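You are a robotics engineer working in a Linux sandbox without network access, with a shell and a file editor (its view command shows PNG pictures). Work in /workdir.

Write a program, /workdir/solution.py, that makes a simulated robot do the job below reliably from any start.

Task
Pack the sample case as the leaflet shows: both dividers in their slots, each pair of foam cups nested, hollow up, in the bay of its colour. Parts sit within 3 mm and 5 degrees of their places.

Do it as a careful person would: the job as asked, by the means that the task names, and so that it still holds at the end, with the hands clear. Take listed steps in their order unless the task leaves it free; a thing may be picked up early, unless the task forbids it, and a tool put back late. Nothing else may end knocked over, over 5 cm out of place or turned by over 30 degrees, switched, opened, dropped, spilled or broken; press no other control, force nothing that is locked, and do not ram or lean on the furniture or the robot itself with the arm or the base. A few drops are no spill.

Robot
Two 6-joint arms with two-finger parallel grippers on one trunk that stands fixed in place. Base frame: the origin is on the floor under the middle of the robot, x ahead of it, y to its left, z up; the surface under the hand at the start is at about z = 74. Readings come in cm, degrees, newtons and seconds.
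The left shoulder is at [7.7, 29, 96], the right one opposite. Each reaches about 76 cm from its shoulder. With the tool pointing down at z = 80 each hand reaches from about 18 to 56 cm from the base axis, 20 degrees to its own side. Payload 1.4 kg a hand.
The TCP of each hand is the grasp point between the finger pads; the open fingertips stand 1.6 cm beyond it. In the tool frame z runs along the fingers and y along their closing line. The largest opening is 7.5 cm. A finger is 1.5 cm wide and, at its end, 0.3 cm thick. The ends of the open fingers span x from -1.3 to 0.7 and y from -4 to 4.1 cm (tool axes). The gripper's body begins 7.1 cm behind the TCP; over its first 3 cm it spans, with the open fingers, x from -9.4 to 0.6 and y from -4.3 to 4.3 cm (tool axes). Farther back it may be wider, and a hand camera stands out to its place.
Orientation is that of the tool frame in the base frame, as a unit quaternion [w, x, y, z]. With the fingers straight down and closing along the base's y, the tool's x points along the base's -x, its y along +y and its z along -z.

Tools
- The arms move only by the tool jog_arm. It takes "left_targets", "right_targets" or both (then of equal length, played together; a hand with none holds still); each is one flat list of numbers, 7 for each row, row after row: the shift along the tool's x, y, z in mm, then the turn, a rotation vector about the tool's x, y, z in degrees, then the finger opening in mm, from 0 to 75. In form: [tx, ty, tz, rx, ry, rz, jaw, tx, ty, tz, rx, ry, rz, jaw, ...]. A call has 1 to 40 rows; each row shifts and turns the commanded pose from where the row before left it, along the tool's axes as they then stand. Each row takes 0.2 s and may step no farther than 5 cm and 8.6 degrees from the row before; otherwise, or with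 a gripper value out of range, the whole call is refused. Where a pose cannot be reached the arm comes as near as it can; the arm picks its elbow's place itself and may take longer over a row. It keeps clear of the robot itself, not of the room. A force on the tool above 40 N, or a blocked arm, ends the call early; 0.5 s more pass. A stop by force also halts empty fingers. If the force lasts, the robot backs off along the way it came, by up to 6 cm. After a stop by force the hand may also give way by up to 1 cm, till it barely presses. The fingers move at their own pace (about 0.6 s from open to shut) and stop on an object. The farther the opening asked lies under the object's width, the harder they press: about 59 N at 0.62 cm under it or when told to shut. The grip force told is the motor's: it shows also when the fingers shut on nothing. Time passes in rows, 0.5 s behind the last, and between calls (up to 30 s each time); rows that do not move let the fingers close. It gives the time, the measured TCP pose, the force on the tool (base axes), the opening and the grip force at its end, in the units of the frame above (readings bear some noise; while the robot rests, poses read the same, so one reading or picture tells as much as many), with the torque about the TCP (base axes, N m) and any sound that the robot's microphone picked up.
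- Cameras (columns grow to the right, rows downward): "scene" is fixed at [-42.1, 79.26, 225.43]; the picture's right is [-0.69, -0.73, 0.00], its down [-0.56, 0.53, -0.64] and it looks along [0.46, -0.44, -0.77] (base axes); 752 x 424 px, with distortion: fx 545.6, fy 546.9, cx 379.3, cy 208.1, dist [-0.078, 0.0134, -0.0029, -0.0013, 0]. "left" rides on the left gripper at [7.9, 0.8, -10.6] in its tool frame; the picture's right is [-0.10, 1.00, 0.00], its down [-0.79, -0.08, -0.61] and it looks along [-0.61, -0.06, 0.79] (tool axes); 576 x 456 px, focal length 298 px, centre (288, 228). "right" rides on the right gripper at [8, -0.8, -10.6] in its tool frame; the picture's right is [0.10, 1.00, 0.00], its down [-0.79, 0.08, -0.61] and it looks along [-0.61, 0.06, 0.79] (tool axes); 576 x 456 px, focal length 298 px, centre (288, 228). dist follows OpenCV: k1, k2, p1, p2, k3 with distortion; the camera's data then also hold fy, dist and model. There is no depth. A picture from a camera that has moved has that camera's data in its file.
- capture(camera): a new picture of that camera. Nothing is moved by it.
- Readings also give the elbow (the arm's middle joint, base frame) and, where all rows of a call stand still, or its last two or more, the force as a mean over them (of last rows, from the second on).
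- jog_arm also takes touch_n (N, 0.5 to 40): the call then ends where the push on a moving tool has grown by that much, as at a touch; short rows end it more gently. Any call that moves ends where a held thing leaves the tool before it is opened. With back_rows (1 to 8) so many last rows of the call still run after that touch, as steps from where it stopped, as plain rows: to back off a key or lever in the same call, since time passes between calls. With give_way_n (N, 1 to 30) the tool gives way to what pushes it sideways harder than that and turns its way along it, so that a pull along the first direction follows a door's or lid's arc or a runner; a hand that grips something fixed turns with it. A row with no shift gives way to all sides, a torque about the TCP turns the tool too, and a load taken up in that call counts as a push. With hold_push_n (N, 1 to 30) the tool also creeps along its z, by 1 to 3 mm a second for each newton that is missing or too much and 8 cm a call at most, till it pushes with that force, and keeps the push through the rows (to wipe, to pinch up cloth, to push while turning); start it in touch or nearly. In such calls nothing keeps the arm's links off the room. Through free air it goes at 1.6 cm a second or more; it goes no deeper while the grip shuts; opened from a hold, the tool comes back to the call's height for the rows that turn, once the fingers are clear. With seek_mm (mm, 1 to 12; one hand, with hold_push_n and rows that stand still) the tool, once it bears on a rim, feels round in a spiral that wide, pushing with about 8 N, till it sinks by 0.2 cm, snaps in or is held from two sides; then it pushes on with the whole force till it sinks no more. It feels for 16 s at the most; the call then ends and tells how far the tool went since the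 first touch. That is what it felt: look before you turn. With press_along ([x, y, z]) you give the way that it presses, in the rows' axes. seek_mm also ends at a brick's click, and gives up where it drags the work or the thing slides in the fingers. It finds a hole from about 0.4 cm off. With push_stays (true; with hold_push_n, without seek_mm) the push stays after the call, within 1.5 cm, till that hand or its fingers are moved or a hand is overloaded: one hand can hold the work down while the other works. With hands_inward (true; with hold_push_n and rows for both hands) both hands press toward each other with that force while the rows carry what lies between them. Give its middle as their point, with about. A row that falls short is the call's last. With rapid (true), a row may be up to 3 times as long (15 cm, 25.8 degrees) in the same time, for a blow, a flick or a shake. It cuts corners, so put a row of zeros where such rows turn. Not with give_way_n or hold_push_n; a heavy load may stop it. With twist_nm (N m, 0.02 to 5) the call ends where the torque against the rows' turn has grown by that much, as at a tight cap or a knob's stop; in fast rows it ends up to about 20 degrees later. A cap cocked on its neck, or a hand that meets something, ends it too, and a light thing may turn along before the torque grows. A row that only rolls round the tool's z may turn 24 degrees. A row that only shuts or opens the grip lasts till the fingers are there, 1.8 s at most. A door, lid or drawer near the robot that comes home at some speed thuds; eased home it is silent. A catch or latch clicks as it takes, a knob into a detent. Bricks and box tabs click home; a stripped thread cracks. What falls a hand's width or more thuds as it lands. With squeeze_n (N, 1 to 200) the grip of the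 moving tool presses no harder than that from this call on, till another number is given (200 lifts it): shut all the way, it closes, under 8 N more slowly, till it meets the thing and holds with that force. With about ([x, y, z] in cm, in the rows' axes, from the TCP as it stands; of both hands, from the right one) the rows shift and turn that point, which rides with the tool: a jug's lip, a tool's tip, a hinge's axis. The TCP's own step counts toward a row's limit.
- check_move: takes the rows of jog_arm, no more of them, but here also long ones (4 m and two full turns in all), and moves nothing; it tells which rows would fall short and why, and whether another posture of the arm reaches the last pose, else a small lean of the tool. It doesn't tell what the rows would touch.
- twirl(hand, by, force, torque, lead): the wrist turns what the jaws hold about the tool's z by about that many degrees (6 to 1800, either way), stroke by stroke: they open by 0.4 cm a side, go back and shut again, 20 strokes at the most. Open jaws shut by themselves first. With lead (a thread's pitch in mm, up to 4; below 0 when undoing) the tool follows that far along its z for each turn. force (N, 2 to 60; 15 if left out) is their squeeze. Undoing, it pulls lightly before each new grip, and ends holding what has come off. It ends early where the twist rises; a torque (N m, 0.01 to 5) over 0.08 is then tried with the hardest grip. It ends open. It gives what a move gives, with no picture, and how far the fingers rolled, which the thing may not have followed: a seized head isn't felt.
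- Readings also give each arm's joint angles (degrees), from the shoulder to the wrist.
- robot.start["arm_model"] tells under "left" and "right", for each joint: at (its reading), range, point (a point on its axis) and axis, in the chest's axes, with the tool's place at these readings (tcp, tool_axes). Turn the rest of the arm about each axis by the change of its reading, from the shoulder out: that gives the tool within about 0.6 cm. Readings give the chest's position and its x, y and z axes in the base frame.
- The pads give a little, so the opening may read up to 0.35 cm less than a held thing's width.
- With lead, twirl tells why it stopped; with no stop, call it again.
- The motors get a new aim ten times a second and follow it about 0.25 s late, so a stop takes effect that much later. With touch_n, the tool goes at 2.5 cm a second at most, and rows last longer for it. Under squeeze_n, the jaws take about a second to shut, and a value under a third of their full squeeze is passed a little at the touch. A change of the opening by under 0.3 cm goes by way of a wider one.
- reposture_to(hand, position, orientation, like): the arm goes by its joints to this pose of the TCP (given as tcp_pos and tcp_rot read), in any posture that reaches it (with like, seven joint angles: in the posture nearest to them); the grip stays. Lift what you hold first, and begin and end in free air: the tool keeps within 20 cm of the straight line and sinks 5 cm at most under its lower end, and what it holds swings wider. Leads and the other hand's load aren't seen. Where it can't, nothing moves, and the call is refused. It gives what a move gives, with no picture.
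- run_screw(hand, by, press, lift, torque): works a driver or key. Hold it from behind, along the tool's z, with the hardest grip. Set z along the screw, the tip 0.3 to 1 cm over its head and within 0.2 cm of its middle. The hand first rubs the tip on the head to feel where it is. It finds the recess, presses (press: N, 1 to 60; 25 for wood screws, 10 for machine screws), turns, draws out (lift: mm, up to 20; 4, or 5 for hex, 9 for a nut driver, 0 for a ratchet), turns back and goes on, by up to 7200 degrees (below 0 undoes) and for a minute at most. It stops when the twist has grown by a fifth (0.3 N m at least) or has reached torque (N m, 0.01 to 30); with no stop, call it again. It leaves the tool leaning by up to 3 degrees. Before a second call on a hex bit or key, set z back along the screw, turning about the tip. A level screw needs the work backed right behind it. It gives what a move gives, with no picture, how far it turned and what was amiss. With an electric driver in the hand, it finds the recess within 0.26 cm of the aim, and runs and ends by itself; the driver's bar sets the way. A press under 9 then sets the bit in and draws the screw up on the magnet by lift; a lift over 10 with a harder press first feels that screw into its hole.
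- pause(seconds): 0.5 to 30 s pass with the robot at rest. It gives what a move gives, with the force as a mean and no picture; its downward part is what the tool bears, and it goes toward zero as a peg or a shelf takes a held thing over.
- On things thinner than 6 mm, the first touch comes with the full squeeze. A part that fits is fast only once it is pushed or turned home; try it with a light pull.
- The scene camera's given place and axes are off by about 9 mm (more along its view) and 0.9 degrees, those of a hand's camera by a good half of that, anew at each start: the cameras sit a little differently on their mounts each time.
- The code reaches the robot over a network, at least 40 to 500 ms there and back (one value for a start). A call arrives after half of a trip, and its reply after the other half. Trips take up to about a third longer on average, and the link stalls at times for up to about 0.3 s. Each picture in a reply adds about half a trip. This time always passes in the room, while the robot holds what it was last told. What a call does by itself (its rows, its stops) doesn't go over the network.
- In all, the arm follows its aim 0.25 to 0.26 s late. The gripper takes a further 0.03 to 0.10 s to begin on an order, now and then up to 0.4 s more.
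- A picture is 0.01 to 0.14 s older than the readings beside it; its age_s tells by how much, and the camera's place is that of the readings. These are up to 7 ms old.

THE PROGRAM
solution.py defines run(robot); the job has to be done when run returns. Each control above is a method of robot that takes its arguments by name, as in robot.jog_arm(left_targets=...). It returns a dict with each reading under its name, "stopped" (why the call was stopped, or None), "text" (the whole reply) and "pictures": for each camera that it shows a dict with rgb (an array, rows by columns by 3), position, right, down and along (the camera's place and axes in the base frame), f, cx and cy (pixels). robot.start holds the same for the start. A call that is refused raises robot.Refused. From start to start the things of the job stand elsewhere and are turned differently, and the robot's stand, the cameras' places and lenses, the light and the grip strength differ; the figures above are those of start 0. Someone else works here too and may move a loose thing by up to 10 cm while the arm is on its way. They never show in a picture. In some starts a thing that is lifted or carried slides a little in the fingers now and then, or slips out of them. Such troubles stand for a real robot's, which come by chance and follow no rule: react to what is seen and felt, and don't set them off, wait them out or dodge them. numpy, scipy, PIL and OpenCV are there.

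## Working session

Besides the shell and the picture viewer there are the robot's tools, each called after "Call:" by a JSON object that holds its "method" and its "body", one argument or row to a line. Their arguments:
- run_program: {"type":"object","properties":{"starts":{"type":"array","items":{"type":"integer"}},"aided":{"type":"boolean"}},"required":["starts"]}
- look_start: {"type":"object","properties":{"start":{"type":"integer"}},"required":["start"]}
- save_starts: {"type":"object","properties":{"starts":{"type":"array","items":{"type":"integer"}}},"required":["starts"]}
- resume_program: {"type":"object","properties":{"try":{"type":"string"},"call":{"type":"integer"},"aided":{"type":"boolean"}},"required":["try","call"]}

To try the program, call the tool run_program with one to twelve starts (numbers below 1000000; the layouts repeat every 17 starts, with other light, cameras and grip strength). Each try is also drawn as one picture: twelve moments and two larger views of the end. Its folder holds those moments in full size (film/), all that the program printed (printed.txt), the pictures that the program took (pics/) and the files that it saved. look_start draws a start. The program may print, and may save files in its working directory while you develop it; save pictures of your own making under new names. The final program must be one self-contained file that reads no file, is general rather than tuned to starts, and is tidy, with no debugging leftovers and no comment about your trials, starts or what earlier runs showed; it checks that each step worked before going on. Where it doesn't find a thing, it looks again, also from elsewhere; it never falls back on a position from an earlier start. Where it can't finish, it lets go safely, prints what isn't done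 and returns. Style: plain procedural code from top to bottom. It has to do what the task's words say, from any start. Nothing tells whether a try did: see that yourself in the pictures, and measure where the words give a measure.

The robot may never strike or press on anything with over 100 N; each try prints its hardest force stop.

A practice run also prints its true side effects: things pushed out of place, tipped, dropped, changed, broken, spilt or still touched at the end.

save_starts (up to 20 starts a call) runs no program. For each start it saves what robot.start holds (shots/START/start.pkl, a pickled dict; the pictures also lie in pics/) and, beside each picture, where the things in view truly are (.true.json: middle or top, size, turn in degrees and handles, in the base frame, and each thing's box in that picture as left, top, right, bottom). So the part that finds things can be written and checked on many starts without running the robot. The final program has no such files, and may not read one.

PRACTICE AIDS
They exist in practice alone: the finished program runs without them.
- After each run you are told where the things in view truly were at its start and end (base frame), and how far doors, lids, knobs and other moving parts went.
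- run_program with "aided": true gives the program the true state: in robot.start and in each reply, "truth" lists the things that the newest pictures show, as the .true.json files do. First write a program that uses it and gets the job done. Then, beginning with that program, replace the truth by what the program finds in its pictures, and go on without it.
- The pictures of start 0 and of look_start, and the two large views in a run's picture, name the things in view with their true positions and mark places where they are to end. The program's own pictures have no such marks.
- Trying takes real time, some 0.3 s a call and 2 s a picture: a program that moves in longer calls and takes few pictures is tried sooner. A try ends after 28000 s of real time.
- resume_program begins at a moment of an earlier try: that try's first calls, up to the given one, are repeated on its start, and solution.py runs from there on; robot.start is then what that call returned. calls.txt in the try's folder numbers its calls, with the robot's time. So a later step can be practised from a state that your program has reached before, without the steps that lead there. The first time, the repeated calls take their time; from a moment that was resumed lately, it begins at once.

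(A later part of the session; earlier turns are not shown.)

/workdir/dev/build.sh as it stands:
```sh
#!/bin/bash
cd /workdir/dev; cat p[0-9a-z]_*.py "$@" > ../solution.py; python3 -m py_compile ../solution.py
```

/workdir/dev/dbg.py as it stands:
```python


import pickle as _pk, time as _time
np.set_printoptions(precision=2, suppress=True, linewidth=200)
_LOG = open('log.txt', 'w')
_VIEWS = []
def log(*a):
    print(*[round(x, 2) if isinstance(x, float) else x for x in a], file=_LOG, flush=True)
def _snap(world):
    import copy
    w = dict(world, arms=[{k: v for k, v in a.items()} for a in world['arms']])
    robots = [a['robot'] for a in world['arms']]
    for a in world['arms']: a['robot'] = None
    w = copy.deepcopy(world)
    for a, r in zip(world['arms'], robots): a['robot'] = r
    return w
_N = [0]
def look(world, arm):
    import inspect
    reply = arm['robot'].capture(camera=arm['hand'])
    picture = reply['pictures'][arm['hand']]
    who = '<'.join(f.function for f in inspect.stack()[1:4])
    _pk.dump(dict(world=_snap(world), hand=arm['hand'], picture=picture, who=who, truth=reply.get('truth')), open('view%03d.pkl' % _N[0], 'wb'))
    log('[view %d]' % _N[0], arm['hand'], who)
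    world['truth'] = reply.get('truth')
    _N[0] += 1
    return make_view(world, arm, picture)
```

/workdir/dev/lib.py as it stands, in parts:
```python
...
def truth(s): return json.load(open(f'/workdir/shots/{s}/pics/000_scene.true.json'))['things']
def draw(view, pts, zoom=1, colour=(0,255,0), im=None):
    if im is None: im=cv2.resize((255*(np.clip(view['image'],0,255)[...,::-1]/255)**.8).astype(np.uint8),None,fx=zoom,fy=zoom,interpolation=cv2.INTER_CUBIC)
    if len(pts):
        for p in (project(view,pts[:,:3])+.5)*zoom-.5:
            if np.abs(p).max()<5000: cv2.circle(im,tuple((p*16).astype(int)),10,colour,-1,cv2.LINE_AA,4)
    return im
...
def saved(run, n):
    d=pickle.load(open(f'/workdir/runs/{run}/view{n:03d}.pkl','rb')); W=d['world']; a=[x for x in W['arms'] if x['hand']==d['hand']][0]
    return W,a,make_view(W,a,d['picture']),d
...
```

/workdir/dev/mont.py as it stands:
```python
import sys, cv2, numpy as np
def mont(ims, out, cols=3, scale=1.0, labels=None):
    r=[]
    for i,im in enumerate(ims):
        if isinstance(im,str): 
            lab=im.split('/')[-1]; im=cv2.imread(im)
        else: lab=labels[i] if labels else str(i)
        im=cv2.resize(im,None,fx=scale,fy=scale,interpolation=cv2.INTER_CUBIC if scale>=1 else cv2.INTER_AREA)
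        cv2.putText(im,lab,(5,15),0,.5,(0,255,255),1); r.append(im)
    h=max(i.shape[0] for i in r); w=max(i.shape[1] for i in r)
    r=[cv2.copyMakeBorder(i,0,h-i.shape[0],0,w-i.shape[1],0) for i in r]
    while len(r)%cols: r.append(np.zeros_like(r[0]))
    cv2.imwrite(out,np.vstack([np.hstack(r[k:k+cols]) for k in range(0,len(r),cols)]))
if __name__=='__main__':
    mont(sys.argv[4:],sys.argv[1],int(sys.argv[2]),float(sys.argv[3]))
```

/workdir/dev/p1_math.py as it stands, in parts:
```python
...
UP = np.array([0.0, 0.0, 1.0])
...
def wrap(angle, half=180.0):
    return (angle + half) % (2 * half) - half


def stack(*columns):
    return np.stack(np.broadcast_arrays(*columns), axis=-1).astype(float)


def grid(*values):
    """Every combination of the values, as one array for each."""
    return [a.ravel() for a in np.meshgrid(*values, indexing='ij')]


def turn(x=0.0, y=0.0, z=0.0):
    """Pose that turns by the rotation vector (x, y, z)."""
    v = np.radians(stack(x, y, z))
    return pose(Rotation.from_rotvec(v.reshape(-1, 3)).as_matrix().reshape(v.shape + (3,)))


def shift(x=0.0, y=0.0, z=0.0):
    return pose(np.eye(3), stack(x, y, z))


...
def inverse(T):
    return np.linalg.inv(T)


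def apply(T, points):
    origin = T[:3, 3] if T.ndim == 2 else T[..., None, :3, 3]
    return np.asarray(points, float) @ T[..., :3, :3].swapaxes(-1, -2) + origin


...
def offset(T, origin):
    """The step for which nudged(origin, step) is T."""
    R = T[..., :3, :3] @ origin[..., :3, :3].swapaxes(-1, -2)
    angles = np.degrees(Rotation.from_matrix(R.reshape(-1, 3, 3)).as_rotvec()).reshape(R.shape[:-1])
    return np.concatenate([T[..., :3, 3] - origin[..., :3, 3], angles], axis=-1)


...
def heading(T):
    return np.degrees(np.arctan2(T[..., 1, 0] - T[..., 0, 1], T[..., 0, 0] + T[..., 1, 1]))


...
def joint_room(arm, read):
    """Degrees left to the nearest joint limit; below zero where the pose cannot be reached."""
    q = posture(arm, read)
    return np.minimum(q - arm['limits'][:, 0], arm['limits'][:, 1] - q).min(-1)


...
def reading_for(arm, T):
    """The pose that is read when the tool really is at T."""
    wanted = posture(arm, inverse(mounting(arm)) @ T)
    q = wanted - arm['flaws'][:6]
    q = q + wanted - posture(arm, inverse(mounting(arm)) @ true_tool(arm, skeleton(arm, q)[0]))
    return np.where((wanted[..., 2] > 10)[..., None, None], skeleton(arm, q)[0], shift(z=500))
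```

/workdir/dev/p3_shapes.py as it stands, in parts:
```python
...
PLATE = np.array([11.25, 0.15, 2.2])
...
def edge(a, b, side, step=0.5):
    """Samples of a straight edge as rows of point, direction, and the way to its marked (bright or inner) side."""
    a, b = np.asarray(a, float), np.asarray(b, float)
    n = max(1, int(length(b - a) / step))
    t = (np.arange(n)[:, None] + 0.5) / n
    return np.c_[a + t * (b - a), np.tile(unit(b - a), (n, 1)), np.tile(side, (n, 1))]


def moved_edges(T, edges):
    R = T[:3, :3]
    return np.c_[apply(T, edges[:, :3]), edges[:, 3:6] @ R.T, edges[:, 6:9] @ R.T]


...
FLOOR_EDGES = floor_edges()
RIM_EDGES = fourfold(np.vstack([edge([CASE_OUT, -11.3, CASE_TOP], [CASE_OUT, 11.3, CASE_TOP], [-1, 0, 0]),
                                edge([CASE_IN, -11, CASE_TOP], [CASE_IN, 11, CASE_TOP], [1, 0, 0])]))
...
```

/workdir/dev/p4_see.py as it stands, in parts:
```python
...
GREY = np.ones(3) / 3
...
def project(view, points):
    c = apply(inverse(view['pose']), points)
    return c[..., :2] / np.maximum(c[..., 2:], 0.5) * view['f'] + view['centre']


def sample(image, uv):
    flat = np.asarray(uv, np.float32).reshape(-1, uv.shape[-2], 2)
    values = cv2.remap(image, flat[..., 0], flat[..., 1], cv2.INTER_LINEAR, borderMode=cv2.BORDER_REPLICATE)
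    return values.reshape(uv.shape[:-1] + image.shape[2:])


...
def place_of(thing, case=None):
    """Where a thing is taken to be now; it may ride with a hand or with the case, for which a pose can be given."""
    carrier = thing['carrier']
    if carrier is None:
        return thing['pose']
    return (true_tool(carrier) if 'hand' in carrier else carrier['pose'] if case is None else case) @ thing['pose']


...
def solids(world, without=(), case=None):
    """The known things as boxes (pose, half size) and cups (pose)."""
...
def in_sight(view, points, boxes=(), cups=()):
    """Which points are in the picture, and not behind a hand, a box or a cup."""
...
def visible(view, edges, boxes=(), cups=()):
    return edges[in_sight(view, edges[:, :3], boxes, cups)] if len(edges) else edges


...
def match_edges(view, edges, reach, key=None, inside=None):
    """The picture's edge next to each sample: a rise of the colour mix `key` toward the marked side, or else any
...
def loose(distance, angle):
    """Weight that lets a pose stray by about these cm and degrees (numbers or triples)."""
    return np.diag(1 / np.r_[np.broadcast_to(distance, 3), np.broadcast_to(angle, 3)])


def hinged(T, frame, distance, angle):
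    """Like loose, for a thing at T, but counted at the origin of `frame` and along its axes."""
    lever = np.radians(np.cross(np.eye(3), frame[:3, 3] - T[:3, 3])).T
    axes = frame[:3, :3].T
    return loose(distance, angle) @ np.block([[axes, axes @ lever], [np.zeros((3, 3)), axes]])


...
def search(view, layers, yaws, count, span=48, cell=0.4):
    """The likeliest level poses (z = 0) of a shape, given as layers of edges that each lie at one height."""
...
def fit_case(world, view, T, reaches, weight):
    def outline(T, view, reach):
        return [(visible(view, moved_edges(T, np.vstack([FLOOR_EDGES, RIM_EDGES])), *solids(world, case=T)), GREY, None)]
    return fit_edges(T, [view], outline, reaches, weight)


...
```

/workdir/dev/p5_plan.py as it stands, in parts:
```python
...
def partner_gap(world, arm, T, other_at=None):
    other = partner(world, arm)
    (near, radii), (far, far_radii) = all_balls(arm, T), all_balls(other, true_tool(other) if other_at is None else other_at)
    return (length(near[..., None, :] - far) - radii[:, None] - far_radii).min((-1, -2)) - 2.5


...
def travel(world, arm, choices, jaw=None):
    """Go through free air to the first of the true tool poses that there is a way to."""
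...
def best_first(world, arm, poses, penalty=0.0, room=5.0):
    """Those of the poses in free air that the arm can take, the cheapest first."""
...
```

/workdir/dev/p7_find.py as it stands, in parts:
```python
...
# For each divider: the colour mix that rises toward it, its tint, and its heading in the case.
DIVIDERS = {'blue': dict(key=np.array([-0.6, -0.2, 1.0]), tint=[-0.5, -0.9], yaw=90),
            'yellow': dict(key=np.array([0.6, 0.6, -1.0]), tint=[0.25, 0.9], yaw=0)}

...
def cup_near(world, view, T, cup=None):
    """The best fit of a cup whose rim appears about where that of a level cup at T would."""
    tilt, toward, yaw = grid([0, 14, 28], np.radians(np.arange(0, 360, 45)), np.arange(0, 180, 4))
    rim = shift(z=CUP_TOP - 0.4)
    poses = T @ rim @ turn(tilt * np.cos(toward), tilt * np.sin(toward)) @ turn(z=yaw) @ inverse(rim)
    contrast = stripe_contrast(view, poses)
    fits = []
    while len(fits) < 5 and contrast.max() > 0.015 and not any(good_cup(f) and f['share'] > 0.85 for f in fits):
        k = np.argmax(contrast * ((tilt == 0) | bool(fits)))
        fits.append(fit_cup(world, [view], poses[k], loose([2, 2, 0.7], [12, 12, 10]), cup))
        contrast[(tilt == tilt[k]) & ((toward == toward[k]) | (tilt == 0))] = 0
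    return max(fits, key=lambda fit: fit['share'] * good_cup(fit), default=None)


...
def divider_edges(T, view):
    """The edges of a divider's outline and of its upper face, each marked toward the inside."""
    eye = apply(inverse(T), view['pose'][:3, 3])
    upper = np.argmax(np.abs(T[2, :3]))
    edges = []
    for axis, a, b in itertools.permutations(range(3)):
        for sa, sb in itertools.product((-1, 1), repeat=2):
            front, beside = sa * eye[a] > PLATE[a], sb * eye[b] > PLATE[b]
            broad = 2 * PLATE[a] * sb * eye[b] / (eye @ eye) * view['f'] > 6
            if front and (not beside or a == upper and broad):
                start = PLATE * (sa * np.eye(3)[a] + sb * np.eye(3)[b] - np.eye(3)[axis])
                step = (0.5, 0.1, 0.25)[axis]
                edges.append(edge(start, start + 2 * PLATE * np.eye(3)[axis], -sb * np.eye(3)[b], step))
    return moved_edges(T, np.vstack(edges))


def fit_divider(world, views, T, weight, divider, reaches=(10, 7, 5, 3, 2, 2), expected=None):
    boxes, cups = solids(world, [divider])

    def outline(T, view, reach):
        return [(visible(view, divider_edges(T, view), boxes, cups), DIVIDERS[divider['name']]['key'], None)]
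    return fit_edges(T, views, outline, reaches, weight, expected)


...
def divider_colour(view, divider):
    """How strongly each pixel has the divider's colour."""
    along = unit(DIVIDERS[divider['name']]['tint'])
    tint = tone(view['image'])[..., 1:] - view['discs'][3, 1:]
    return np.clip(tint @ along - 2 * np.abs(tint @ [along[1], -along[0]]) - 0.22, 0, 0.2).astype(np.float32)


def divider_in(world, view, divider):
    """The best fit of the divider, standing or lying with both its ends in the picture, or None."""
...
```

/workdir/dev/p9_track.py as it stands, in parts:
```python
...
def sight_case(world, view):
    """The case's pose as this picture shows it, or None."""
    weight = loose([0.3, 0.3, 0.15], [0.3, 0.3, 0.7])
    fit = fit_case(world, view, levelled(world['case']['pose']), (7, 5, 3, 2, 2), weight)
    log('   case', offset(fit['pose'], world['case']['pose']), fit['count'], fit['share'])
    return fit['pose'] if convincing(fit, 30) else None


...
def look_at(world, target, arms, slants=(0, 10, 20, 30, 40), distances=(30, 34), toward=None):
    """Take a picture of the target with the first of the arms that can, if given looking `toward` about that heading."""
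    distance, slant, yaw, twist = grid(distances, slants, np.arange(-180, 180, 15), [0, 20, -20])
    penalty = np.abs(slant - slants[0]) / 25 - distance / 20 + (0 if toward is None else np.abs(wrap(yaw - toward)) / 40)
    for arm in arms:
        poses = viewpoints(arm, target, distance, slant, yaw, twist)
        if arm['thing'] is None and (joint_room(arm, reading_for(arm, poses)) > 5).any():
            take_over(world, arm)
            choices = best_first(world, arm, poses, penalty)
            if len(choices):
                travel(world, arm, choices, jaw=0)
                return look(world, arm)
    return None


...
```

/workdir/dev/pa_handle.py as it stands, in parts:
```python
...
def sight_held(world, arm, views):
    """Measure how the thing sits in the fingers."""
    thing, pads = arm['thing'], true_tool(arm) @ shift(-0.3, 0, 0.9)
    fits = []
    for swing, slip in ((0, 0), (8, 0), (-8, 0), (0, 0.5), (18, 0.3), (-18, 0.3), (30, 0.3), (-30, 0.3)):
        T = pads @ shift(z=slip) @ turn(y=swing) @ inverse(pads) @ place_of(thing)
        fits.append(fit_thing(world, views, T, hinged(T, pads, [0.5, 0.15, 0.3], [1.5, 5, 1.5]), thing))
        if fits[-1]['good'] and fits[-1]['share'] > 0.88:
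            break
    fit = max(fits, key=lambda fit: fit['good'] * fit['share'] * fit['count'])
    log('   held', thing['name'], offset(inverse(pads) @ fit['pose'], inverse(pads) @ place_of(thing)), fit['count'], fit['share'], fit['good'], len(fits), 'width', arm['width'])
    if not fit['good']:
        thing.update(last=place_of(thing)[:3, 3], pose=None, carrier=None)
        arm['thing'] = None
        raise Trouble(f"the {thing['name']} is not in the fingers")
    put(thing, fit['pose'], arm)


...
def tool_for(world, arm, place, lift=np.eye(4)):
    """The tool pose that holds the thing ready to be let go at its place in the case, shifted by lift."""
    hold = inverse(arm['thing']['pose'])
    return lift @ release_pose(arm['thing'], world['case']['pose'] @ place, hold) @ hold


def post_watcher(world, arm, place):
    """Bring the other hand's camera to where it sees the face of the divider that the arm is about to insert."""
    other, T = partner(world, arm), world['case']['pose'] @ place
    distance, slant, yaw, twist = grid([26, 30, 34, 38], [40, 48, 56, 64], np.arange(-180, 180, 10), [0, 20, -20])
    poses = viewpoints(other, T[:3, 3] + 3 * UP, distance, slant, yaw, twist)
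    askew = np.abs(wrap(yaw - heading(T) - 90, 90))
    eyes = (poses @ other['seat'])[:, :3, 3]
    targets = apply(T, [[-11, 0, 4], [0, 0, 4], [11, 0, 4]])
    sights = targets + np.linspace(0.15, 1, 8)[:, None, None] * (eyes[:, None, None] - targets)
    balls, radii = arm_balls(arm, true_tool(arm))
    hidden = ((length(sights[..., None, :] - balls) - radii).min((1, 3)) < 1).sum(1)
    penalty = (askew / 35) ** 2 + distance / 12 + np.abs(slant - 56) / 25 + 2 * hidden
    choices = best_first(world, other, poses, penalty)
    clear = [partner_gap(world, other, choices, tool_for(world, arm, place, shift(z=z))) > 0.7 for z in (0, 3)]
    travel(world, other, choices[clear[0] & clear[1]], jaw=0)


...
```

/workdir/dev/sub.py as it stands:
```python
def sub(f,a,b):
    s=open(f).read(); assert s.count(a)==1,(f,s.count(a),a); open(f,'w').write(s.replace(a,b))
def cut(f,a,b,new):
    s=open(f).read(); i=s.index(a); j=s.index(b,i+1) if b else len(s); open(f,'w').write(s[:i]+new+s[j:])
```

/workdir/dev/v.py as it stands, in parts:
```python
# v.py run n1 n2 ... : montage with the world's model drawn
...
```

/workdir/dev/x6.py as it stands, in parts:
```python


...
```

View /workdir/tmp/m.png

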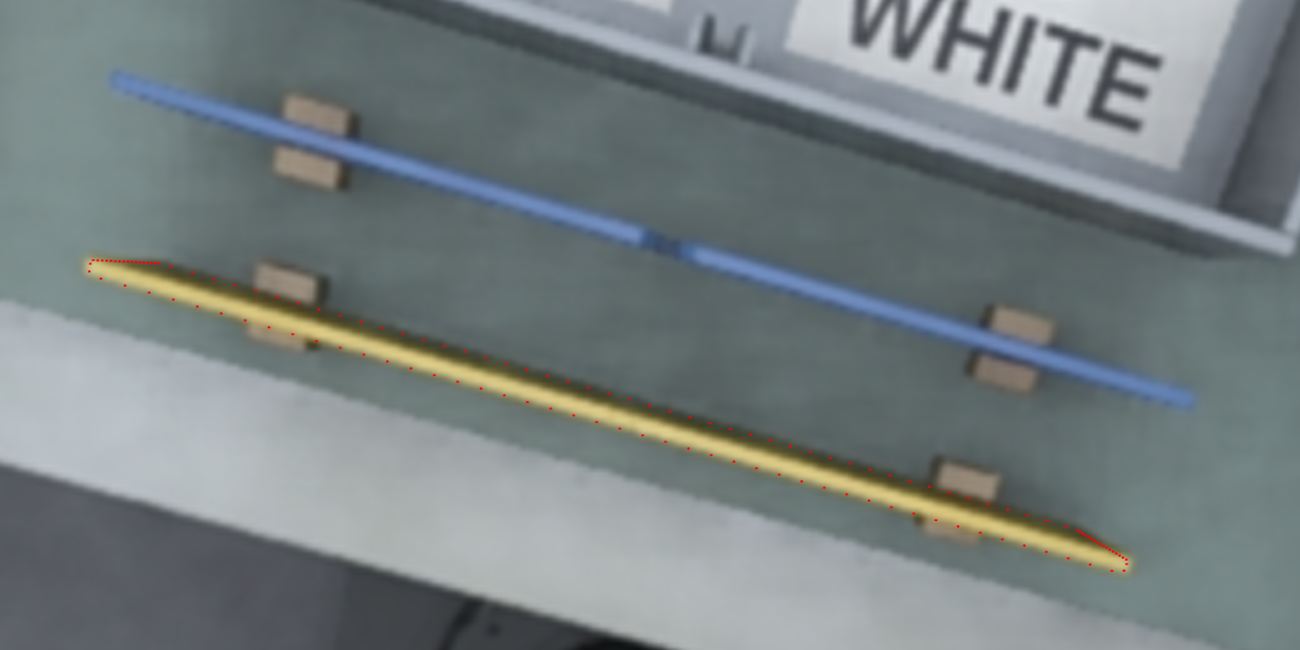

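```bash
cd /workdir/dev; python3 - <<'E'
from sub import *
cut('p7_find.py',"    edges = []\n    for axis, a, b in itertools.permutations","                start = PLATE",'''    facing = np.abs(eye) > PLATE
    facing[1] &= upper == 1 or 2 * PLATE[2] * abs(eye[1]) / (eye @ eye) * view['f'] > 7
    edges = []
    for axis, a, b in itertools.permutations(range(3)):
        for sa, sb in itertools.product((-1, 1), repeat=2):
            front, beside = facing[a] and sa * eye[a] > 0, facing[b] and sb * eye[b] > 0
            if front and (not beside or a == upper):
''')
sub('p7_find.py',"key=np.array([0.6, 0.6, -1.0])","key=np.array([0.53, 0.53, -1.0])")
sub('pa_handle.py',"""    choices = best_first(world, other, poses, penalty)
    clear = [partner_gap(world, other, choices, tool_for(world, arm, place, shift(z=z))) > 0.7 for z in (0, 3)]
    travel(world, other, choices[clear[0] & clear[1]], jaw=0)
""","""    clear = joint_room(other, reading_for(other, poses)) > 5
    clear[clear] = partner_gap(world, other, poses[clear], tool_for(world, arm, place)) > 1.5
    travel(world, other, best_first(world, other, poses[clear], penalty[clear]), jaw=0)
""")
sub('pa_handle.py',"""        if fits[-1]['good'] and fits[-1]['share'] > 0.88:
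            break
""","""        if fits[-1]['good'] and (fits[-1]['share'] > 0.88 or edge_on):
            break
""")
sub('pa_handle.py',"""    fits = []
    for swing, slip in""","""    edge_on = thing['kind'] == 'divider' and len(views) == 1
    play = ([0.3, 0.15, 0.02], [0.2, 0.2, 1.5]) if edge_on else ([0.5, 0.15, 0.3], [1.5, 5, 1.5])
    fits = []
    for swing, slip in""")
sub('pa_handle.py',"hinged(T, pads, [0.5, 0.15, 0.3], [1.5, 5, 1.5])","hinged(T, pads, *play)")
E
cat > t22.py <<'E'
from lib import *
for s,run,ns in [(s,f'008_start{s}',(14,19)) for s in (1,6,10,11,14,3)]+[(4,'009_start4',(14,24))]:
    tr=truth(s); c=[t for t in tr if t['name']=='sample case'][0]['centre']
    for n in ns:
        W,a,v,d=saved(run,n); D=shift(c[0],c[1])@inverse(W['case']['pose']); W['things']=[]
        v['discs']=np.tile([2.7,0,0.03],(4,1)); t0=time.time(); out=[]
        for name,t in zip(DIVIDERS,tr[:2]):
            f=divider_in(W,v,dict(name=name))
            if f: 
                e=offset(D@f['pose']@turn(z=180*(f['pose'][1,0]<0)),shift(*t['centre'][:2],2.2)@turn(z=90))
                out+=[name,e,f['count'],'%.2f'%f['share']]
        print(s,n,*out,round(time.time()-t0,1))
E
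python3 t22.py; ./build.sh dbg.py x6.py
```

```text
1 14 blue [-0.02 -0.03  0.15 -0.   -0.    0.08] 87 0.93 2.5
1 19 blue [-0.16  0.05 -0.01  0.   -0.    0.14] 93 1.00 2.5
6 14 blue [-0.29  0.09  0.04 -0.    0.   -0.13] 92 0.98 yellow [-0.28  0.09  0.06  0.    0.   -0.13] 94 1.00 2.5
6 19 blue [-0.19  0.03  0.   -0.01 -0.    0.13] 93 0.99 2.8
10 14 blue [-0.23 -0.24  0.08 -0.   -0.   -0.22] 83 0.91 2.6
10 19 2.5
11 14 blue [-0.24 -0.19  0.09  0.01 -0.   -0.14] 86 0.98 2.6
11 19 2.6
14 14 blue [-0.18 -0.04  0.09  0.   -0.   -0.05] 94 1.00 yellow [-0.16 -0.06  0.12 -0.    0.01 -0.04] 94 1.00 2.4
14 19 blue [-0.02 -0.09  0.02 -0.    0.   -0.09] 92 0.98 2.7
3 14 blue [-0.08  0.04  0.04 -0.   -0.    0.06] 94 1.00 yellow [-0.06  0.04  0.08  0.    0.    0.06] 94 1.00 3.1
3 19 3.1
4 14 blue [-0.06 -0.14  0.1  -0.   -0.   -0.17] 94 1.00 yellow [-0.05 -0.15  0.15  0.    0.   -0.17] 94 1.00 3.1
4 24 yellow [ 0.04 -0.06 -0.05  0.25 -0.32  0.1 ] 139 0.80 3.1
```

Call:
{"method": "run_program", "body": {
  "starts": [4],
  "aided": true
}}

```text
start 4: the program crashed; ended at 131 s after 59 calls; force stops 0; side effects: samples lower is still touched; picture: runs/010_start4/film.png
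truly, at the start (base frame, cm): slotted divider middle [31.2, 5.5, 77.0], turned -90.0 degrees; slotted divider middle [27.7, 5.5, 77.0], turned -90.0 degrees; foam cup middle [49.0, 25.5, 76.6], turned -90.0 degrees; foam cup middle [35.0, -14.5, 76.6], turned -10.0 degrees; foam cup middle [52.7, -29.7, 76.6], turned -120.0 degrees; foam cup middle [28.1, 41.4, 76.6], turned -78.0 degrees; foam cup middle [49.0, -14.5, 76.6], turned 4.0 degrees; foam cup middle [31.8, 28.8, 76.6], turned -2.0 degrees; foam cup middle [51.6, 38.3, 76.6], turned -160.0 degrees; foam cup middle [35.0, -28.0, 76.6], turned 131.0 degrees; sample case board middle [42.0, 5.5, 75.1], turned -90.0 degrees; sample case middle [46.0, 5.5, 77.3], turned -90.0 degrees; sample case leaflet middle [70.4, 11.5, 87.3], turned -88.0 degrees
truly, at the end (base frame, cm): slotted divider middle [46.1, 5.6, 83.5], turned -90.0 degrees; slotted divider middle [27.7, 5.5, 77.0], turned -90.0 degrees; foam cup middle [49.0, 25.5, 76.6], turned -90.0 degrees; foam cup middle [35.0, -14.5, 76.6], turned -10.0 degrees; foam cup middle [52.7, -29.7, 76.6], turned -120.0 degrees; foam cup middle [28.1, 41.4, 76.6], turned -78.0 degrees; foam cup middle [49.0, -14.5, 76.6], turned 4.0 degrees; foam cup middle [31.8, 28.8, 76.6], turned -3.0 degrees; foam cup middle [51.6, 38.3, 76.6], turned -160.0 degrees; foam cup middle [35.0, -28.0, 76.6], turned 131.0 degrees; sample case middle [46.0, 5.5, 77.3], turned -90.0 degrees; sample case board middle [42.0, 5.5, 75.1], turned -90.0 degrees; sample case leaflet middle [70.4, 11.5, 87.3], turned -88.0 degrees
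Traceback (most recent call last):
  File "solution.py", line 1363, in run
    set_down(world, arm, places_of(thing)[k])
    ~~~~~~~~^^^^^^^^^^^^^^^^^^^^^^^^^^^^^^^^^
  File "solution.py", line 1301, in set_down
    sight_work(world, arm, True)
    ~~~~~~~~~~^^^^^^^^^^^^^^^^^^
  File "solution.py", line 1275, in sight_work
    sight_held(world, arm, views)
    ~~~~~~~~~~^^^^^^^^^^^^^^^^^^^
  File "solution.py", line 1206, in sight_held
    raise Trouble(f"the {thing['name']} is not in the fingers")
<run_path>.Trouble: the blue is not in the fingers
```

```bash
cd /workdir/dev; tail -12 ../runs/010_start4/log.txt; cat > t25.py <<'E'
from lib import *
for run,n in (('008_start1',14),('008_start1',19),('008_start10',19),('008_start3',19),('008_start11',19)):
  W,a,v,d=saved(run,n); v['discs']=np.tile([2.7,0,0.03],(4,1))
  for divider in [dict(name='yellow')]:
    colour = divider_colour(v, divider); print(divider['name'],colour.max(),(colour>0).sum())
    middle=shift(z=2.2)
    top = np.abs(middle[:3, :3] @ PLATE) * [[1, 1, 2], [-1, 1, 2], [-1, -1, 2], [1, -1, 2], [1, 1, 2]]
    outline = np.vstack([edge(a, b, UP) for a, b in zip(top, top[1:])])
    for score, T in search(dict(v, image=np.dstack([300 * colour] * 3)), [outline], np.arange(0, 180, 3), 3):
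        T = T @ middle
        fit = fit_divider(W, [v], T, hinged(T, T, [1.5, 0.7, 0.3], [0.3, 0.5, 3]), divider)
        face = apply(fit['pose'], stack(*grid(np.linspace(-10.7, 10.7, 12), [0], [0.5, 2])))
        print(round(score),T[:3,3],round(heading(T)),fit['pose'][:3,3],fit['count'],round(fit['share'],2),(sample(colour, project(v, face))>0)*1+in_sight(v,face,*solids(W))*2)
E
python3 t25.py; N=$(ls ../runs/010_start4/view*.pkl | wc -l); Z=1.5 C=2 python3 v.py 010_start4 $((N-2)) $((N-1))
```

```text
   resting blue [-0.03  0.01  0.02  0.1   0.17 -0.06] 122 0.97 True
   at grip [-0.02 -0.01  0.02 -0.31 -0.09 -0.29]
[view 21] left pick_up<run<<module>
   held blue [-0.03  0.07 -0.    0.01 -0.02 -0.3 ] 57 0.83 True 1 width 0.29
[view 22] left sight_work<set_down<run
   case [-0.01 -0.01 -0.01 -0.13 -0.04  0.01] 520 0.88
   held blue [-0.    0.01 -0.   -0.01 -0.04 -0.12] 67 0.96 True 1 width 0.29
[view 23] left sight_work<set_down<run
   case [ 0.    0.    0.   -0.   -0.01  0.  ] 520 0.88
[view 24] right sight_work<set_down<run
   case [-0.02  0.   -0.03  0.    0.12 -0.09] 382 0.94
   held blue [-0.02  0.01  0.08 -0.1  -0.06  0.02] 123 0.54 False 8 width 0.29
yellow 0.2 1836
59 [23.21 -8.33  2.2 ] 90 [22.95 -9.31  2.29] 73 0.86 [1 0 3 3 3 3 3 3 3 3 3 3 3 3 3 3 3 3 3 3 3 3 3 3]
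55 [ 22.81 -10.33   2.2 ] 90 [22.95 -9.32  2.32] 75 0.88 [1 0 3 3 3 3 3 3 3 3 3 3 3 3 3 3 3 3 3 3 3 3 3 3]
54 [22.81 -6.33  2.2 ] 90 [22.95 -6.09  2.29] 70 0.74 [3 3 3 3 3 3 3 3 3 3 3 3 3 3 3 3 3 3 3 3 3 2 2 2]
yellow 0.2 1582
59 [ 23.03 -10.2    2.2 ] 90 [22.81 -9.25  2.27] 84 1.0 [3 3 3 3 3 3 3 3 3 3 3 3 3 3 3 3 3 3 3 3 3 3 0 0]
55 [22.63 -8.2   2.2 ] 90 [22.81 -9.24  2.29] 84 1.0 [3 3 3 3 3 3 3 3 3 3 3 3 3 3 3 3 3 3 3 3 3 3 0 0]
55 [ 22.63 -12.2    2.2 ] 90 [ 22.81 -12.66   2.27] 79 0.84 [2 2 2 2 3 3 3 3 3 3 3 3 3 3 3 3 3 3 3 3 3 3 3 3]
yellow 0.2 1180
51 [ 22.95 -10.08   2.2 ] 90 [23.04 -9.66  2.28] 30 0.38 [3 3 3 3 3 3 3 3 3 3 3 3 3 3 3 3 3 3 3 3 1 0 0 0]
50 [ 23.35 -12.08   2.2 ] 90 [ 23.03 -12.07   2.29] 39 0.44 [2 2 3 3 3 3 3 3 3 3 3 3 3 3 3 3 3 3 3 3 3 3 3 1]
48 [23.35 -8.08  2.2 ] 90 [23.05 -8.07  2.28] 31 0.43 [3 3 3 3 3 3 3 3 3 3 3 3 3 3 3 3 3 3 1 1 0 0 0 0]
yellow 0.2 1309
52 [33.    9.76  2.2 ] 90 [32.7  10.61  2.26] 78 1.0 [3 3 3 3 3 3 3 3 3 3 3 3 3 3 3 3 3 3 3 3 1 1 0 0]
51 [33.    7.36  2.2 ] 90 [32.7   7.36  2.27] 76 0.84 [2 2 2 2 3 3 3 3 3 3 3 3 3 3 3 3 3 3 3 3 3 3 3 3]
47 [33.   12.16  2.2 ] 90 [32.7  11.34  2.28] 74 1.0 [3 3 3 3 3 3 3 3 3 3 3 3 3 3 3 3 3 3 3 3 0 0 0 0]
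yellow 0.2 1443
45 [ 33.54 -10.46   2.2 ] 90 [33.21 -9.79  2.28] 78 1.0 [3 3 3 3 3 3 3 3 3 3 3 3 3 3 3 3 3 3 3 3 1 1 0 0]
44 [ 33.54 -12.86   2.2 ] 90 [ 33.18 -12.84   2.29] 78 0.87 [2 2 3 2 3 3 3 3 3 3 3 3 3 3 3 3 3 3 3 3 3 3 3 3]
42 [33.54 -8.06  2.2 ] 90 [33.22 -8.04  2.28] 70 0.97 [3 3 3 3 3 3 3 3 3 3 3 3 3 3 3 3 3 3 1 1 0 0 0 0]
```

View /workdir/tmp/m.png

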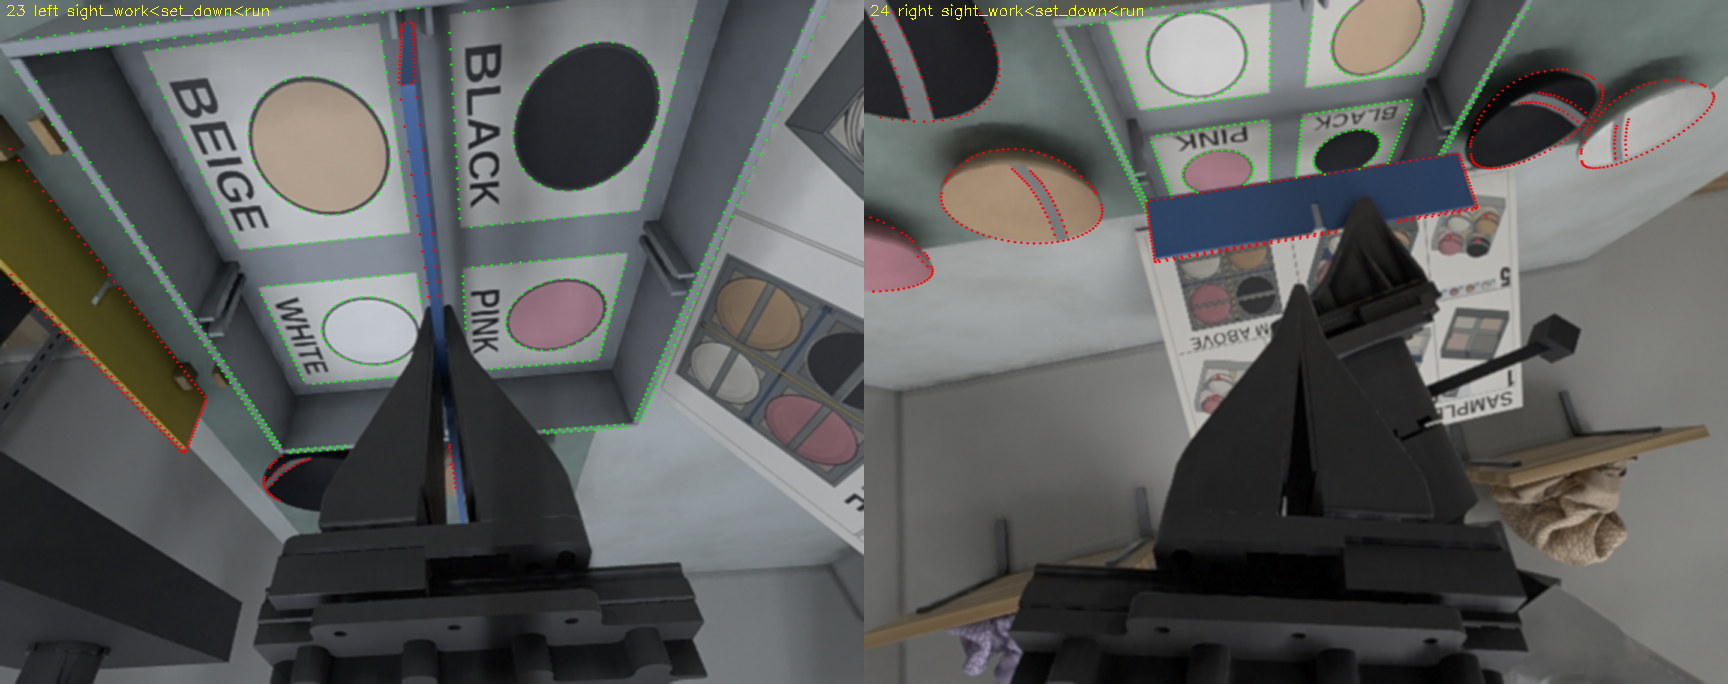

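```bash
cd /workdir/dev; python3 - <<'E'
from sub import *
cut('p7_find.py',"    facing = np.abs(eye) > PLATE","                start = PLATE",'''    pixels = 2 * PLATE[[1, 2, 1]] * np.abs(eye) / (eye @ eye) * view['f']
    facing = (np.abs(eye) > PLATE) & ((pixels > 7) | [True, upper == 1, True])
    edges = []
    for axis, a, b in itertools.permutations(range(3)):
        for sa, sb in itertools.product((-1, 1), repeat=2):
            front, beside = facing[a] and sa * eye[a] > 0, facing[b] and sb * eye[b] > 0
            if front and (not beside or a == upper and pixels[a] > 4):
''')
sub('p9_track.py',"(0 if toward is None else np.abs(wrap(yaw - toward)) / 40)","np.abs(wrap(yaw, 90) / 80 if toward is None else wrap(yaw - toward) / 40)")
E
cat > t26.py <<'E'
from lib import *
W,a,v,d=saved('010_start4',24); dv=W['things'][0]
v['pose']=W['case']['pose']@inverse(sight_case(W,v))@v['pose']
T=place_of(dv)
fit = fit_divider(W, [v], T, loose(.3,1), dv); print(fit['count'],fit['share'],offset(fit['pose'],T),apply(inverse(T),v['pose'][:3,3]))
e=visible(v,divider_edges(fit['pose'],v),*solids(W,[dv])); m,n,g=match_edges(v,e,2,DIVIDERS['blue']['key']); print(np.where(g,m,9))
ok=g&(abs(m)<.6)
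im=draw(v,e[~ok],5,(0,0,255)); draw(v,e[ok],5,im=im); cv2.imwrite('../tmp/m.png',im[400:1000,850:2150])
E
python3 t26.py
```

```text
   case [-0.02  0.   -0.03  0.    0.12 -0.09] 382 0.94
82 0.6833333333333333 [ 0.35  0.05 -0.23 -0.11 -0.01 -0.2 ] [-6.23 27.58 15.83]
[-0.49 -0.59 -0.22  0.23  0.58  0.57 -0.07 -0.05  0.13  0.24  0.06  0.08  0.07  0.01  0.92  0.92  1.08  0.61  0.78  0.64  0.98  1.06  1.15  1.2  -2.03 -0.76 -0.83 -0.96
 -0.96 -0.93 -1.13  0.78  0.63  0.52 -0.13 -0.56 -0.83 -0.74 -0.69 -0.76 -0.61 -0.68 -0.13  0.35  0.24 -0.11 -0.07  0.27  0.08  0.06  0.21  0.13 -0.24  0.08  0.23  0.5
  0.42  0.41  0.65  0.89 -0.33 -0.63  9.    9.    9.    9.    9.    0.96  1.89 -1.67  0.1   0.22  0.04  0.07 -0.46 -0.39 -0.23 -0.01 -0.49  0.06  0.1  -0.41 -0.35  0.29
 -0.05 -0.13  0.14 -0.35 -0.81 -0.18  0.19  0.18 -0.01 -0.55 -0.57  0.06  0.17  0.1   0.21  0.39  0.2   0.29  0.16 -0.52 -0.42 -0.2   0.23  0.21 -0.28 -0.03  0.3   0.39
  0.48  0.5   0.49  0.44  0.29 -0.02 -0.18 -0.43]
```

View /workdir/tmp/m.png

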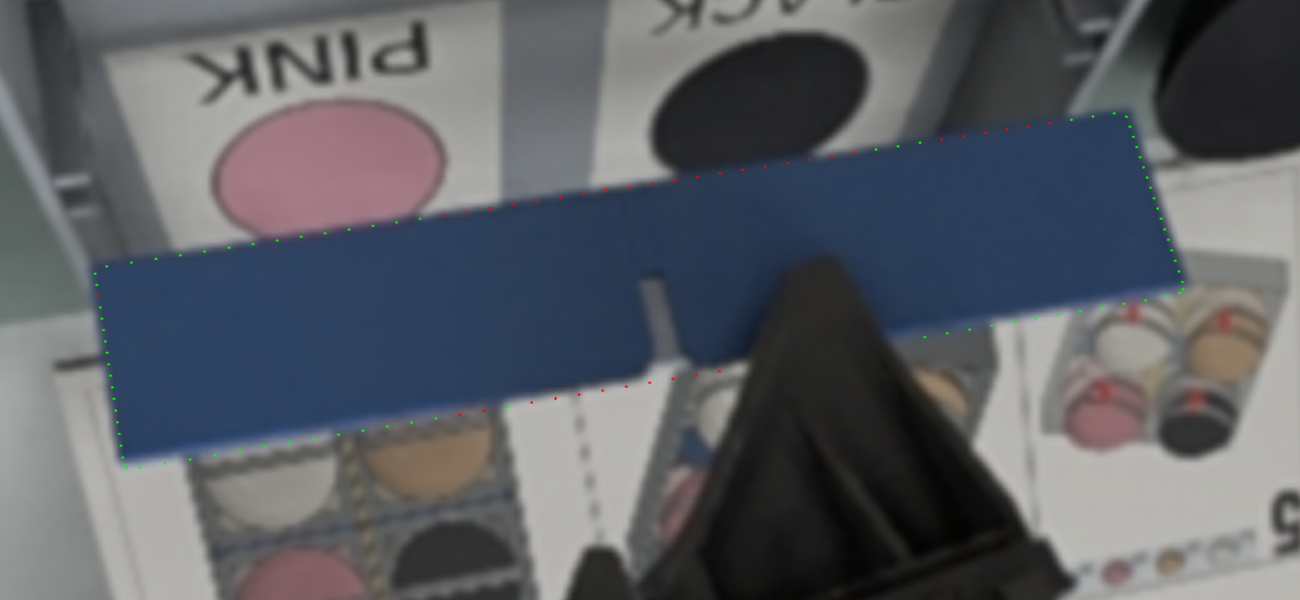

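```bash
cd /workdir/dev; cat > t27.py <<'E'
from lib import *
W,a,v,d=saved('010_start4',24); dv=W['things'][0]
v['pose']=W['case']['pose']@inverse(sight_case(W,v))@v['pose']
T=place_of(dv); rgb=d['picture']['rgb'].astype(np.float32)
for g in (1,1.5,2.2):
  for key in ([-.6,-.2,1],[-.7,-.3,1],[-1,0,1],None):
    DIVIDERS['blue']['key']=None if key is None else np.array(key)
    v['image']=cv2.GaussianBlur(120*(rgb/120)**g,(0,0),.7)
    fit = fit_divider(W, [v], T, hinged(T,T,[.3,.01,.3],[.1,2,.1]), dv,(4,3,2,2))
    e=visible(v,divider_edges(fit['pose'],v),*solids(W,[dv])); m,n,ok=match_edges(v,e,2,DIVIDERS['blue']['key'])
    print(g,key,fit['count'],round(fit['share'],2),offset(fit['pose'],T),'mad %.2f mean %.2f'%(np.median(abs(m[ok])),np.median(m[ok])))
for g in (1,1.5,2.2):
  for n in (3,5,9,12,22,24):
    W,a,v,d=saved('010_start4',n);rgb=d['picture']['rgb'].astype(np.float32)
    v['image']=cv2.GaussianBlur(120*(rgb/120)**g,(0,0),.7)
    f=fit_case(W,v,W['case']['pose'],(10,7,5,3,2,2),loose(1.5,3)); e=visible(v,moved_edges(f['pose'],np.vstack([FLOOR_EDGES,RIM_EDGES])),*solids(W,case=f['pose'])); m,_,ok=match_edges(v,e,2,GREY)
    print(g,n,f['count'],round(f['share'],2),offset(f['pose'],W['case']['pose']),'mad %.2f mean %.2f'%(np.median(abs(m[ok])),np.median(m[ok])))
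E
python3 t27.py
```

```text
   case [-0.02  0.   -0.03  0.    0.12 -0.09] 382 0.94
1 [-0.6, -0.2, 1] 77 0.65 [ 0.    0.1  -0.05 -0.08 -0.01 -0.  ] mad 0.35 mean 0.17
1 [-0.7, -0.3, 1] 96 0.8 [ 0.   -0.02 -0.1  -0.   -0.02 -0.03] mad 0.32 mean 0.32
1 [-1, 0, 1] 94 0.78 [ 0.   -0.01 -0.1  -0.   -0.02 -0.03] mad 0.33 mean 0.33
1 None 107 0.89 [ 0.   -0.03 -0.13  0.08 -0.02 -0.02] mad 0.25 mean 0.22
1.5 [-0.6, -0.2, 1] 83 0.69 [ 0.    0.13 -0.04 -0.03  0.   -0.  ] mad 0.35 mean 0.08
1.5 [-0.7, -0.3, 1] 110 0.92 [-0.   -0.03 -0.1   0.08  0.    0.  ] mad 0.12 mean -0.02
1.5 [-1, 0, 1] 110 0.92 [-0.   -0.03 -0.1   0.08  0.    0.  ] mad 0.13 mean -0.02
1.5 None 118 0.98 [ 0.   -0.03 -0.12  0.11 -0.02 -0.02] mad 0.19 mean 0.17
2.2 [-0.6, -0.2, 1] 63 0.53 [ 0.   -0.2  -0.02  0.    0.   -0.03] mad 0.55 mean 0.34
2.2 [-0.7, -0.3, 1] 72 0.6 [-0.   -0.05 -0.1   0.2   0.02  0.02] mad 0.49 mean -0.40
2.2 [-1, 0, 1] 68 0.57 [-0.   -0.05 -0.1   0.22  0.01  0.02] mad 0.50 mean -0.39
2.2 None 118 0.98 [ 0.   -0.03 -0.11  0.12 -0.01 -0.01] mad 0.13 mean 0.09
1 3 483 0.92 [ 0.09  0.19  0.04  0.14 -0.37 -0.01] mad 0.15 mean 0.12
1 5 500 0.93 [-0.   -0.14 -0.   -0.02  0.03 -0.12] mad 0.14 mean 0.04
1 9 544 0.92 [-0.15  0.3  -0.02  0.04  0.23 -0.06] mad 0.12 mean 0.00
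1 12 457 0.92 [-0.07  0.03  0.08  0.12 -0.05  0.05] mad 0.16 mean 0.00
1 22 519 0.88 [-0.01 -0.01 -0.01 -0.14 -0.04  0.01] mad 0.15 mean 0.06
1 24 382 0.94 [-0.02  0.   -0.03 -0.02  0.13 -0.1 ] mad 0.11 mean 0.05
1.5 3 481 0.92 [ 0.09  0.19  0.04  0.14 -0.37 -0.01] mad 0.17 mean 0.15
1.5 5 498 0.93 [-0.   -0.14 -0.   -0.02  0.03 -0.12] mad 0.15 mean 0.04
1.5 9 544 0.92 [-0.15  0.31 -0.02  0.04  0.24 -0.06] mad 0.13 mean 0.03
1.5 12 452 0.91 [-0.07  0.03  0.08  0.13 -0.05  0.05] mad 0.16 mean 0.03
1.5 22 515 0.87 [-0.01 -0.01 -0.01 -0.14 -0.05  0.01] mad 0.16 mean 0.07
1.5 24 382 0.94 [-0.02  0.   -0.03 -0.02  0.13 -0.09] mad 0.12 mean 0.08
2.2 3 477 0.91 [ 0.09  0.19  0.04  0.14 -0.37 -0.01] mad 0.19 mean 0.17
2.2 5 497 0.92 [-0.01 -0.14 -0.   -0.02  0.03 -0.12] mad 0.14 mean 0.06
2.2 9 541 0.92 [-0.15  0.31 -0.02  0.04  0.25 -0.06] mad 0.14 mean 0.06
2.2 12 442 0.89 [-0.07  0.03  0.08  0.13 -0.04  0.06] mad 0.15 mean 0.05
2.2 22 508 0.86 [-0.01 -0.01 -0.01 -0.13 -0.05  0.01] mad 0.16 mean 0.09
2.2 24 381 0.94 [-0.02  0.   -0.03 -0.02  0.15 -0.08] mad 0.14 mean 0.12
```

```bash
cd /workdir/dev; python3 - <<'E'
from sub import *
sub('p7_find.py',"key=np.array([0.53, 0.53, -1.0])","key=np.array([0.5, 0.5, -1.0])")
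sub('p7_find.py',"key=np.array([-0.6, -0.2, 1.0])","key=np.array([-0.7, -0.3, 1.0])")
sub('p7_find.py',"        return [(visible(view, divider_edges(T, view), boxes, cups), DIVIDERS[divider['name']]['key'], None)]","        key = DIVIDERS[divider['name']]['key'] if reach > 2 else None\n        return [(visible(view, divider_edges(T, view), boxes, cups), key, None)]")
E
python3 t22.py; ./build.sh dbg.py x6.py
```

```text
1 14 blue [-0.01 -0.04  0.1  -0.    0.    0.05] 92 0.98 2.3
1 19 blue [-0.15  0.05 -0.02 -0.   -0.    0.15] 91 0.98 2.3
6 14 blue [-0.29  0.08  0.03 -0.    0.   -0.13] 93 0.99 yellow [-0.29  0.09  0.03  0.    0.   -0.12] 94 1.00 2.7
6 19 blue [-0.18  0.04 -0.02 -0.01 -0.    0.14] 92 0.98 2.4
10 14 blue [-0.22 -0.27  0.06  0.   -0.   -0.25] 89 0.98 2.3
10 19 2.1
11 14 blue [-0.23 -0.14  0.06  0.01 -0.   -0.16] 87 0.99 2.2
11 19 2.1
14 14 blue [-0.17 -0.04  0.07 -0.01  0.   -0.05] 92 0.98 yellow [-0.16 -0.05  0.11 -0.    0.   -0.04] 94 1.00 2.0
14 19 blue [-0.01 -0.09  0.02 -0.    0.   -0.09] 93 0.99 2.0
3 14 blue [-0.07  0.05  0.03  0.    0.    0.07] 93 0.99 yellow [-0.07  0.04  0.06  0.    0.    0.07] 94 1.00 2.1
3 19 2.0
4 14 blue [-0.06 -0.13  0.08  0.   -0.   -0.16] 93 0.99 yellow [-0.06 -0.14  0.14  0.   -0.   -0.17] 94 1.00 1.9
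4 24 blue [ 0.   -0.1   0.03  0.27 -0.2   0.19] 126 0.98 yellow [-0.07 -0.09  0.08 -0.07  0.12 -0.07] 118 0.92 2.2
```

Call:
{"method": "run_program", "body": {
  "starts": [4],
  "aided": true
}}

```text
start 4: the program ran to its end; ended at 581 s after 463 calls; force stops 0; side effects: none; picture: runs/011_start4/film.png
truly, at the start (base frame, cm): slotted divider middle [31.2, 5.5, 77.0], turned -90.0 degrees; slotted divider middle [27.7, 5.5, 77.0], turned -90.0 degrees; foam cup middle [49.0, 25.5, 76.6], turned -90.0 degrees; foam cup middle [35.0, -14.5, 76.6], turned -10.0 degrees; foam cup middle [52.7, -29.7, 76.6], turned -120.0 degrees; foam cup middle [28.1, 41.4, 76.6], turned -78.0 degrees; foam cup middle [49.0, -14.5, 76.6], turned 4.0 degrees; foam cup middle [31.8, 28.8, 76.6], turned -2.0 degrees; foam cup middle [51.6, 38.3, 76.6], turned -160.0 degrees; foam cup middle [35.0, -28.0, 76.6], turned 131.0 degrees; sample case board middle [42.0, 5.5, 75.1], turned -90.0 degrees; sample case middle [46.0, 5.5, 77.3], turned -90.0 degrees; sample case leaflet middle [70.4, 11.5, 87.3], turned -88.0 degrees
truly, at the end (base frame, cm): slotted divider middle [46.0, 5.5, 77.4], turned -90.0 degrees; slotted divider middle [46.0, 5.5, 77.4], turned 0.0 degrees; foam cup middle [51.6, 11.3, 77.8], turned -85.0 degrees; foam cup middle [51.9, 11.4, 77.0], turned 93.0 degrees; foam cup middle [51.9, -0.4, 77.0], turned 88.0 degrees; foam cup middle [40.2, 11.1, 77.7], turned 93.0 degrees; foam cup middle [40.4, 11.1, 77.0], turned 94.0 degrees; foam cup middle [39.9, -0.3, 77.0], turned 102.0 degrees
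```

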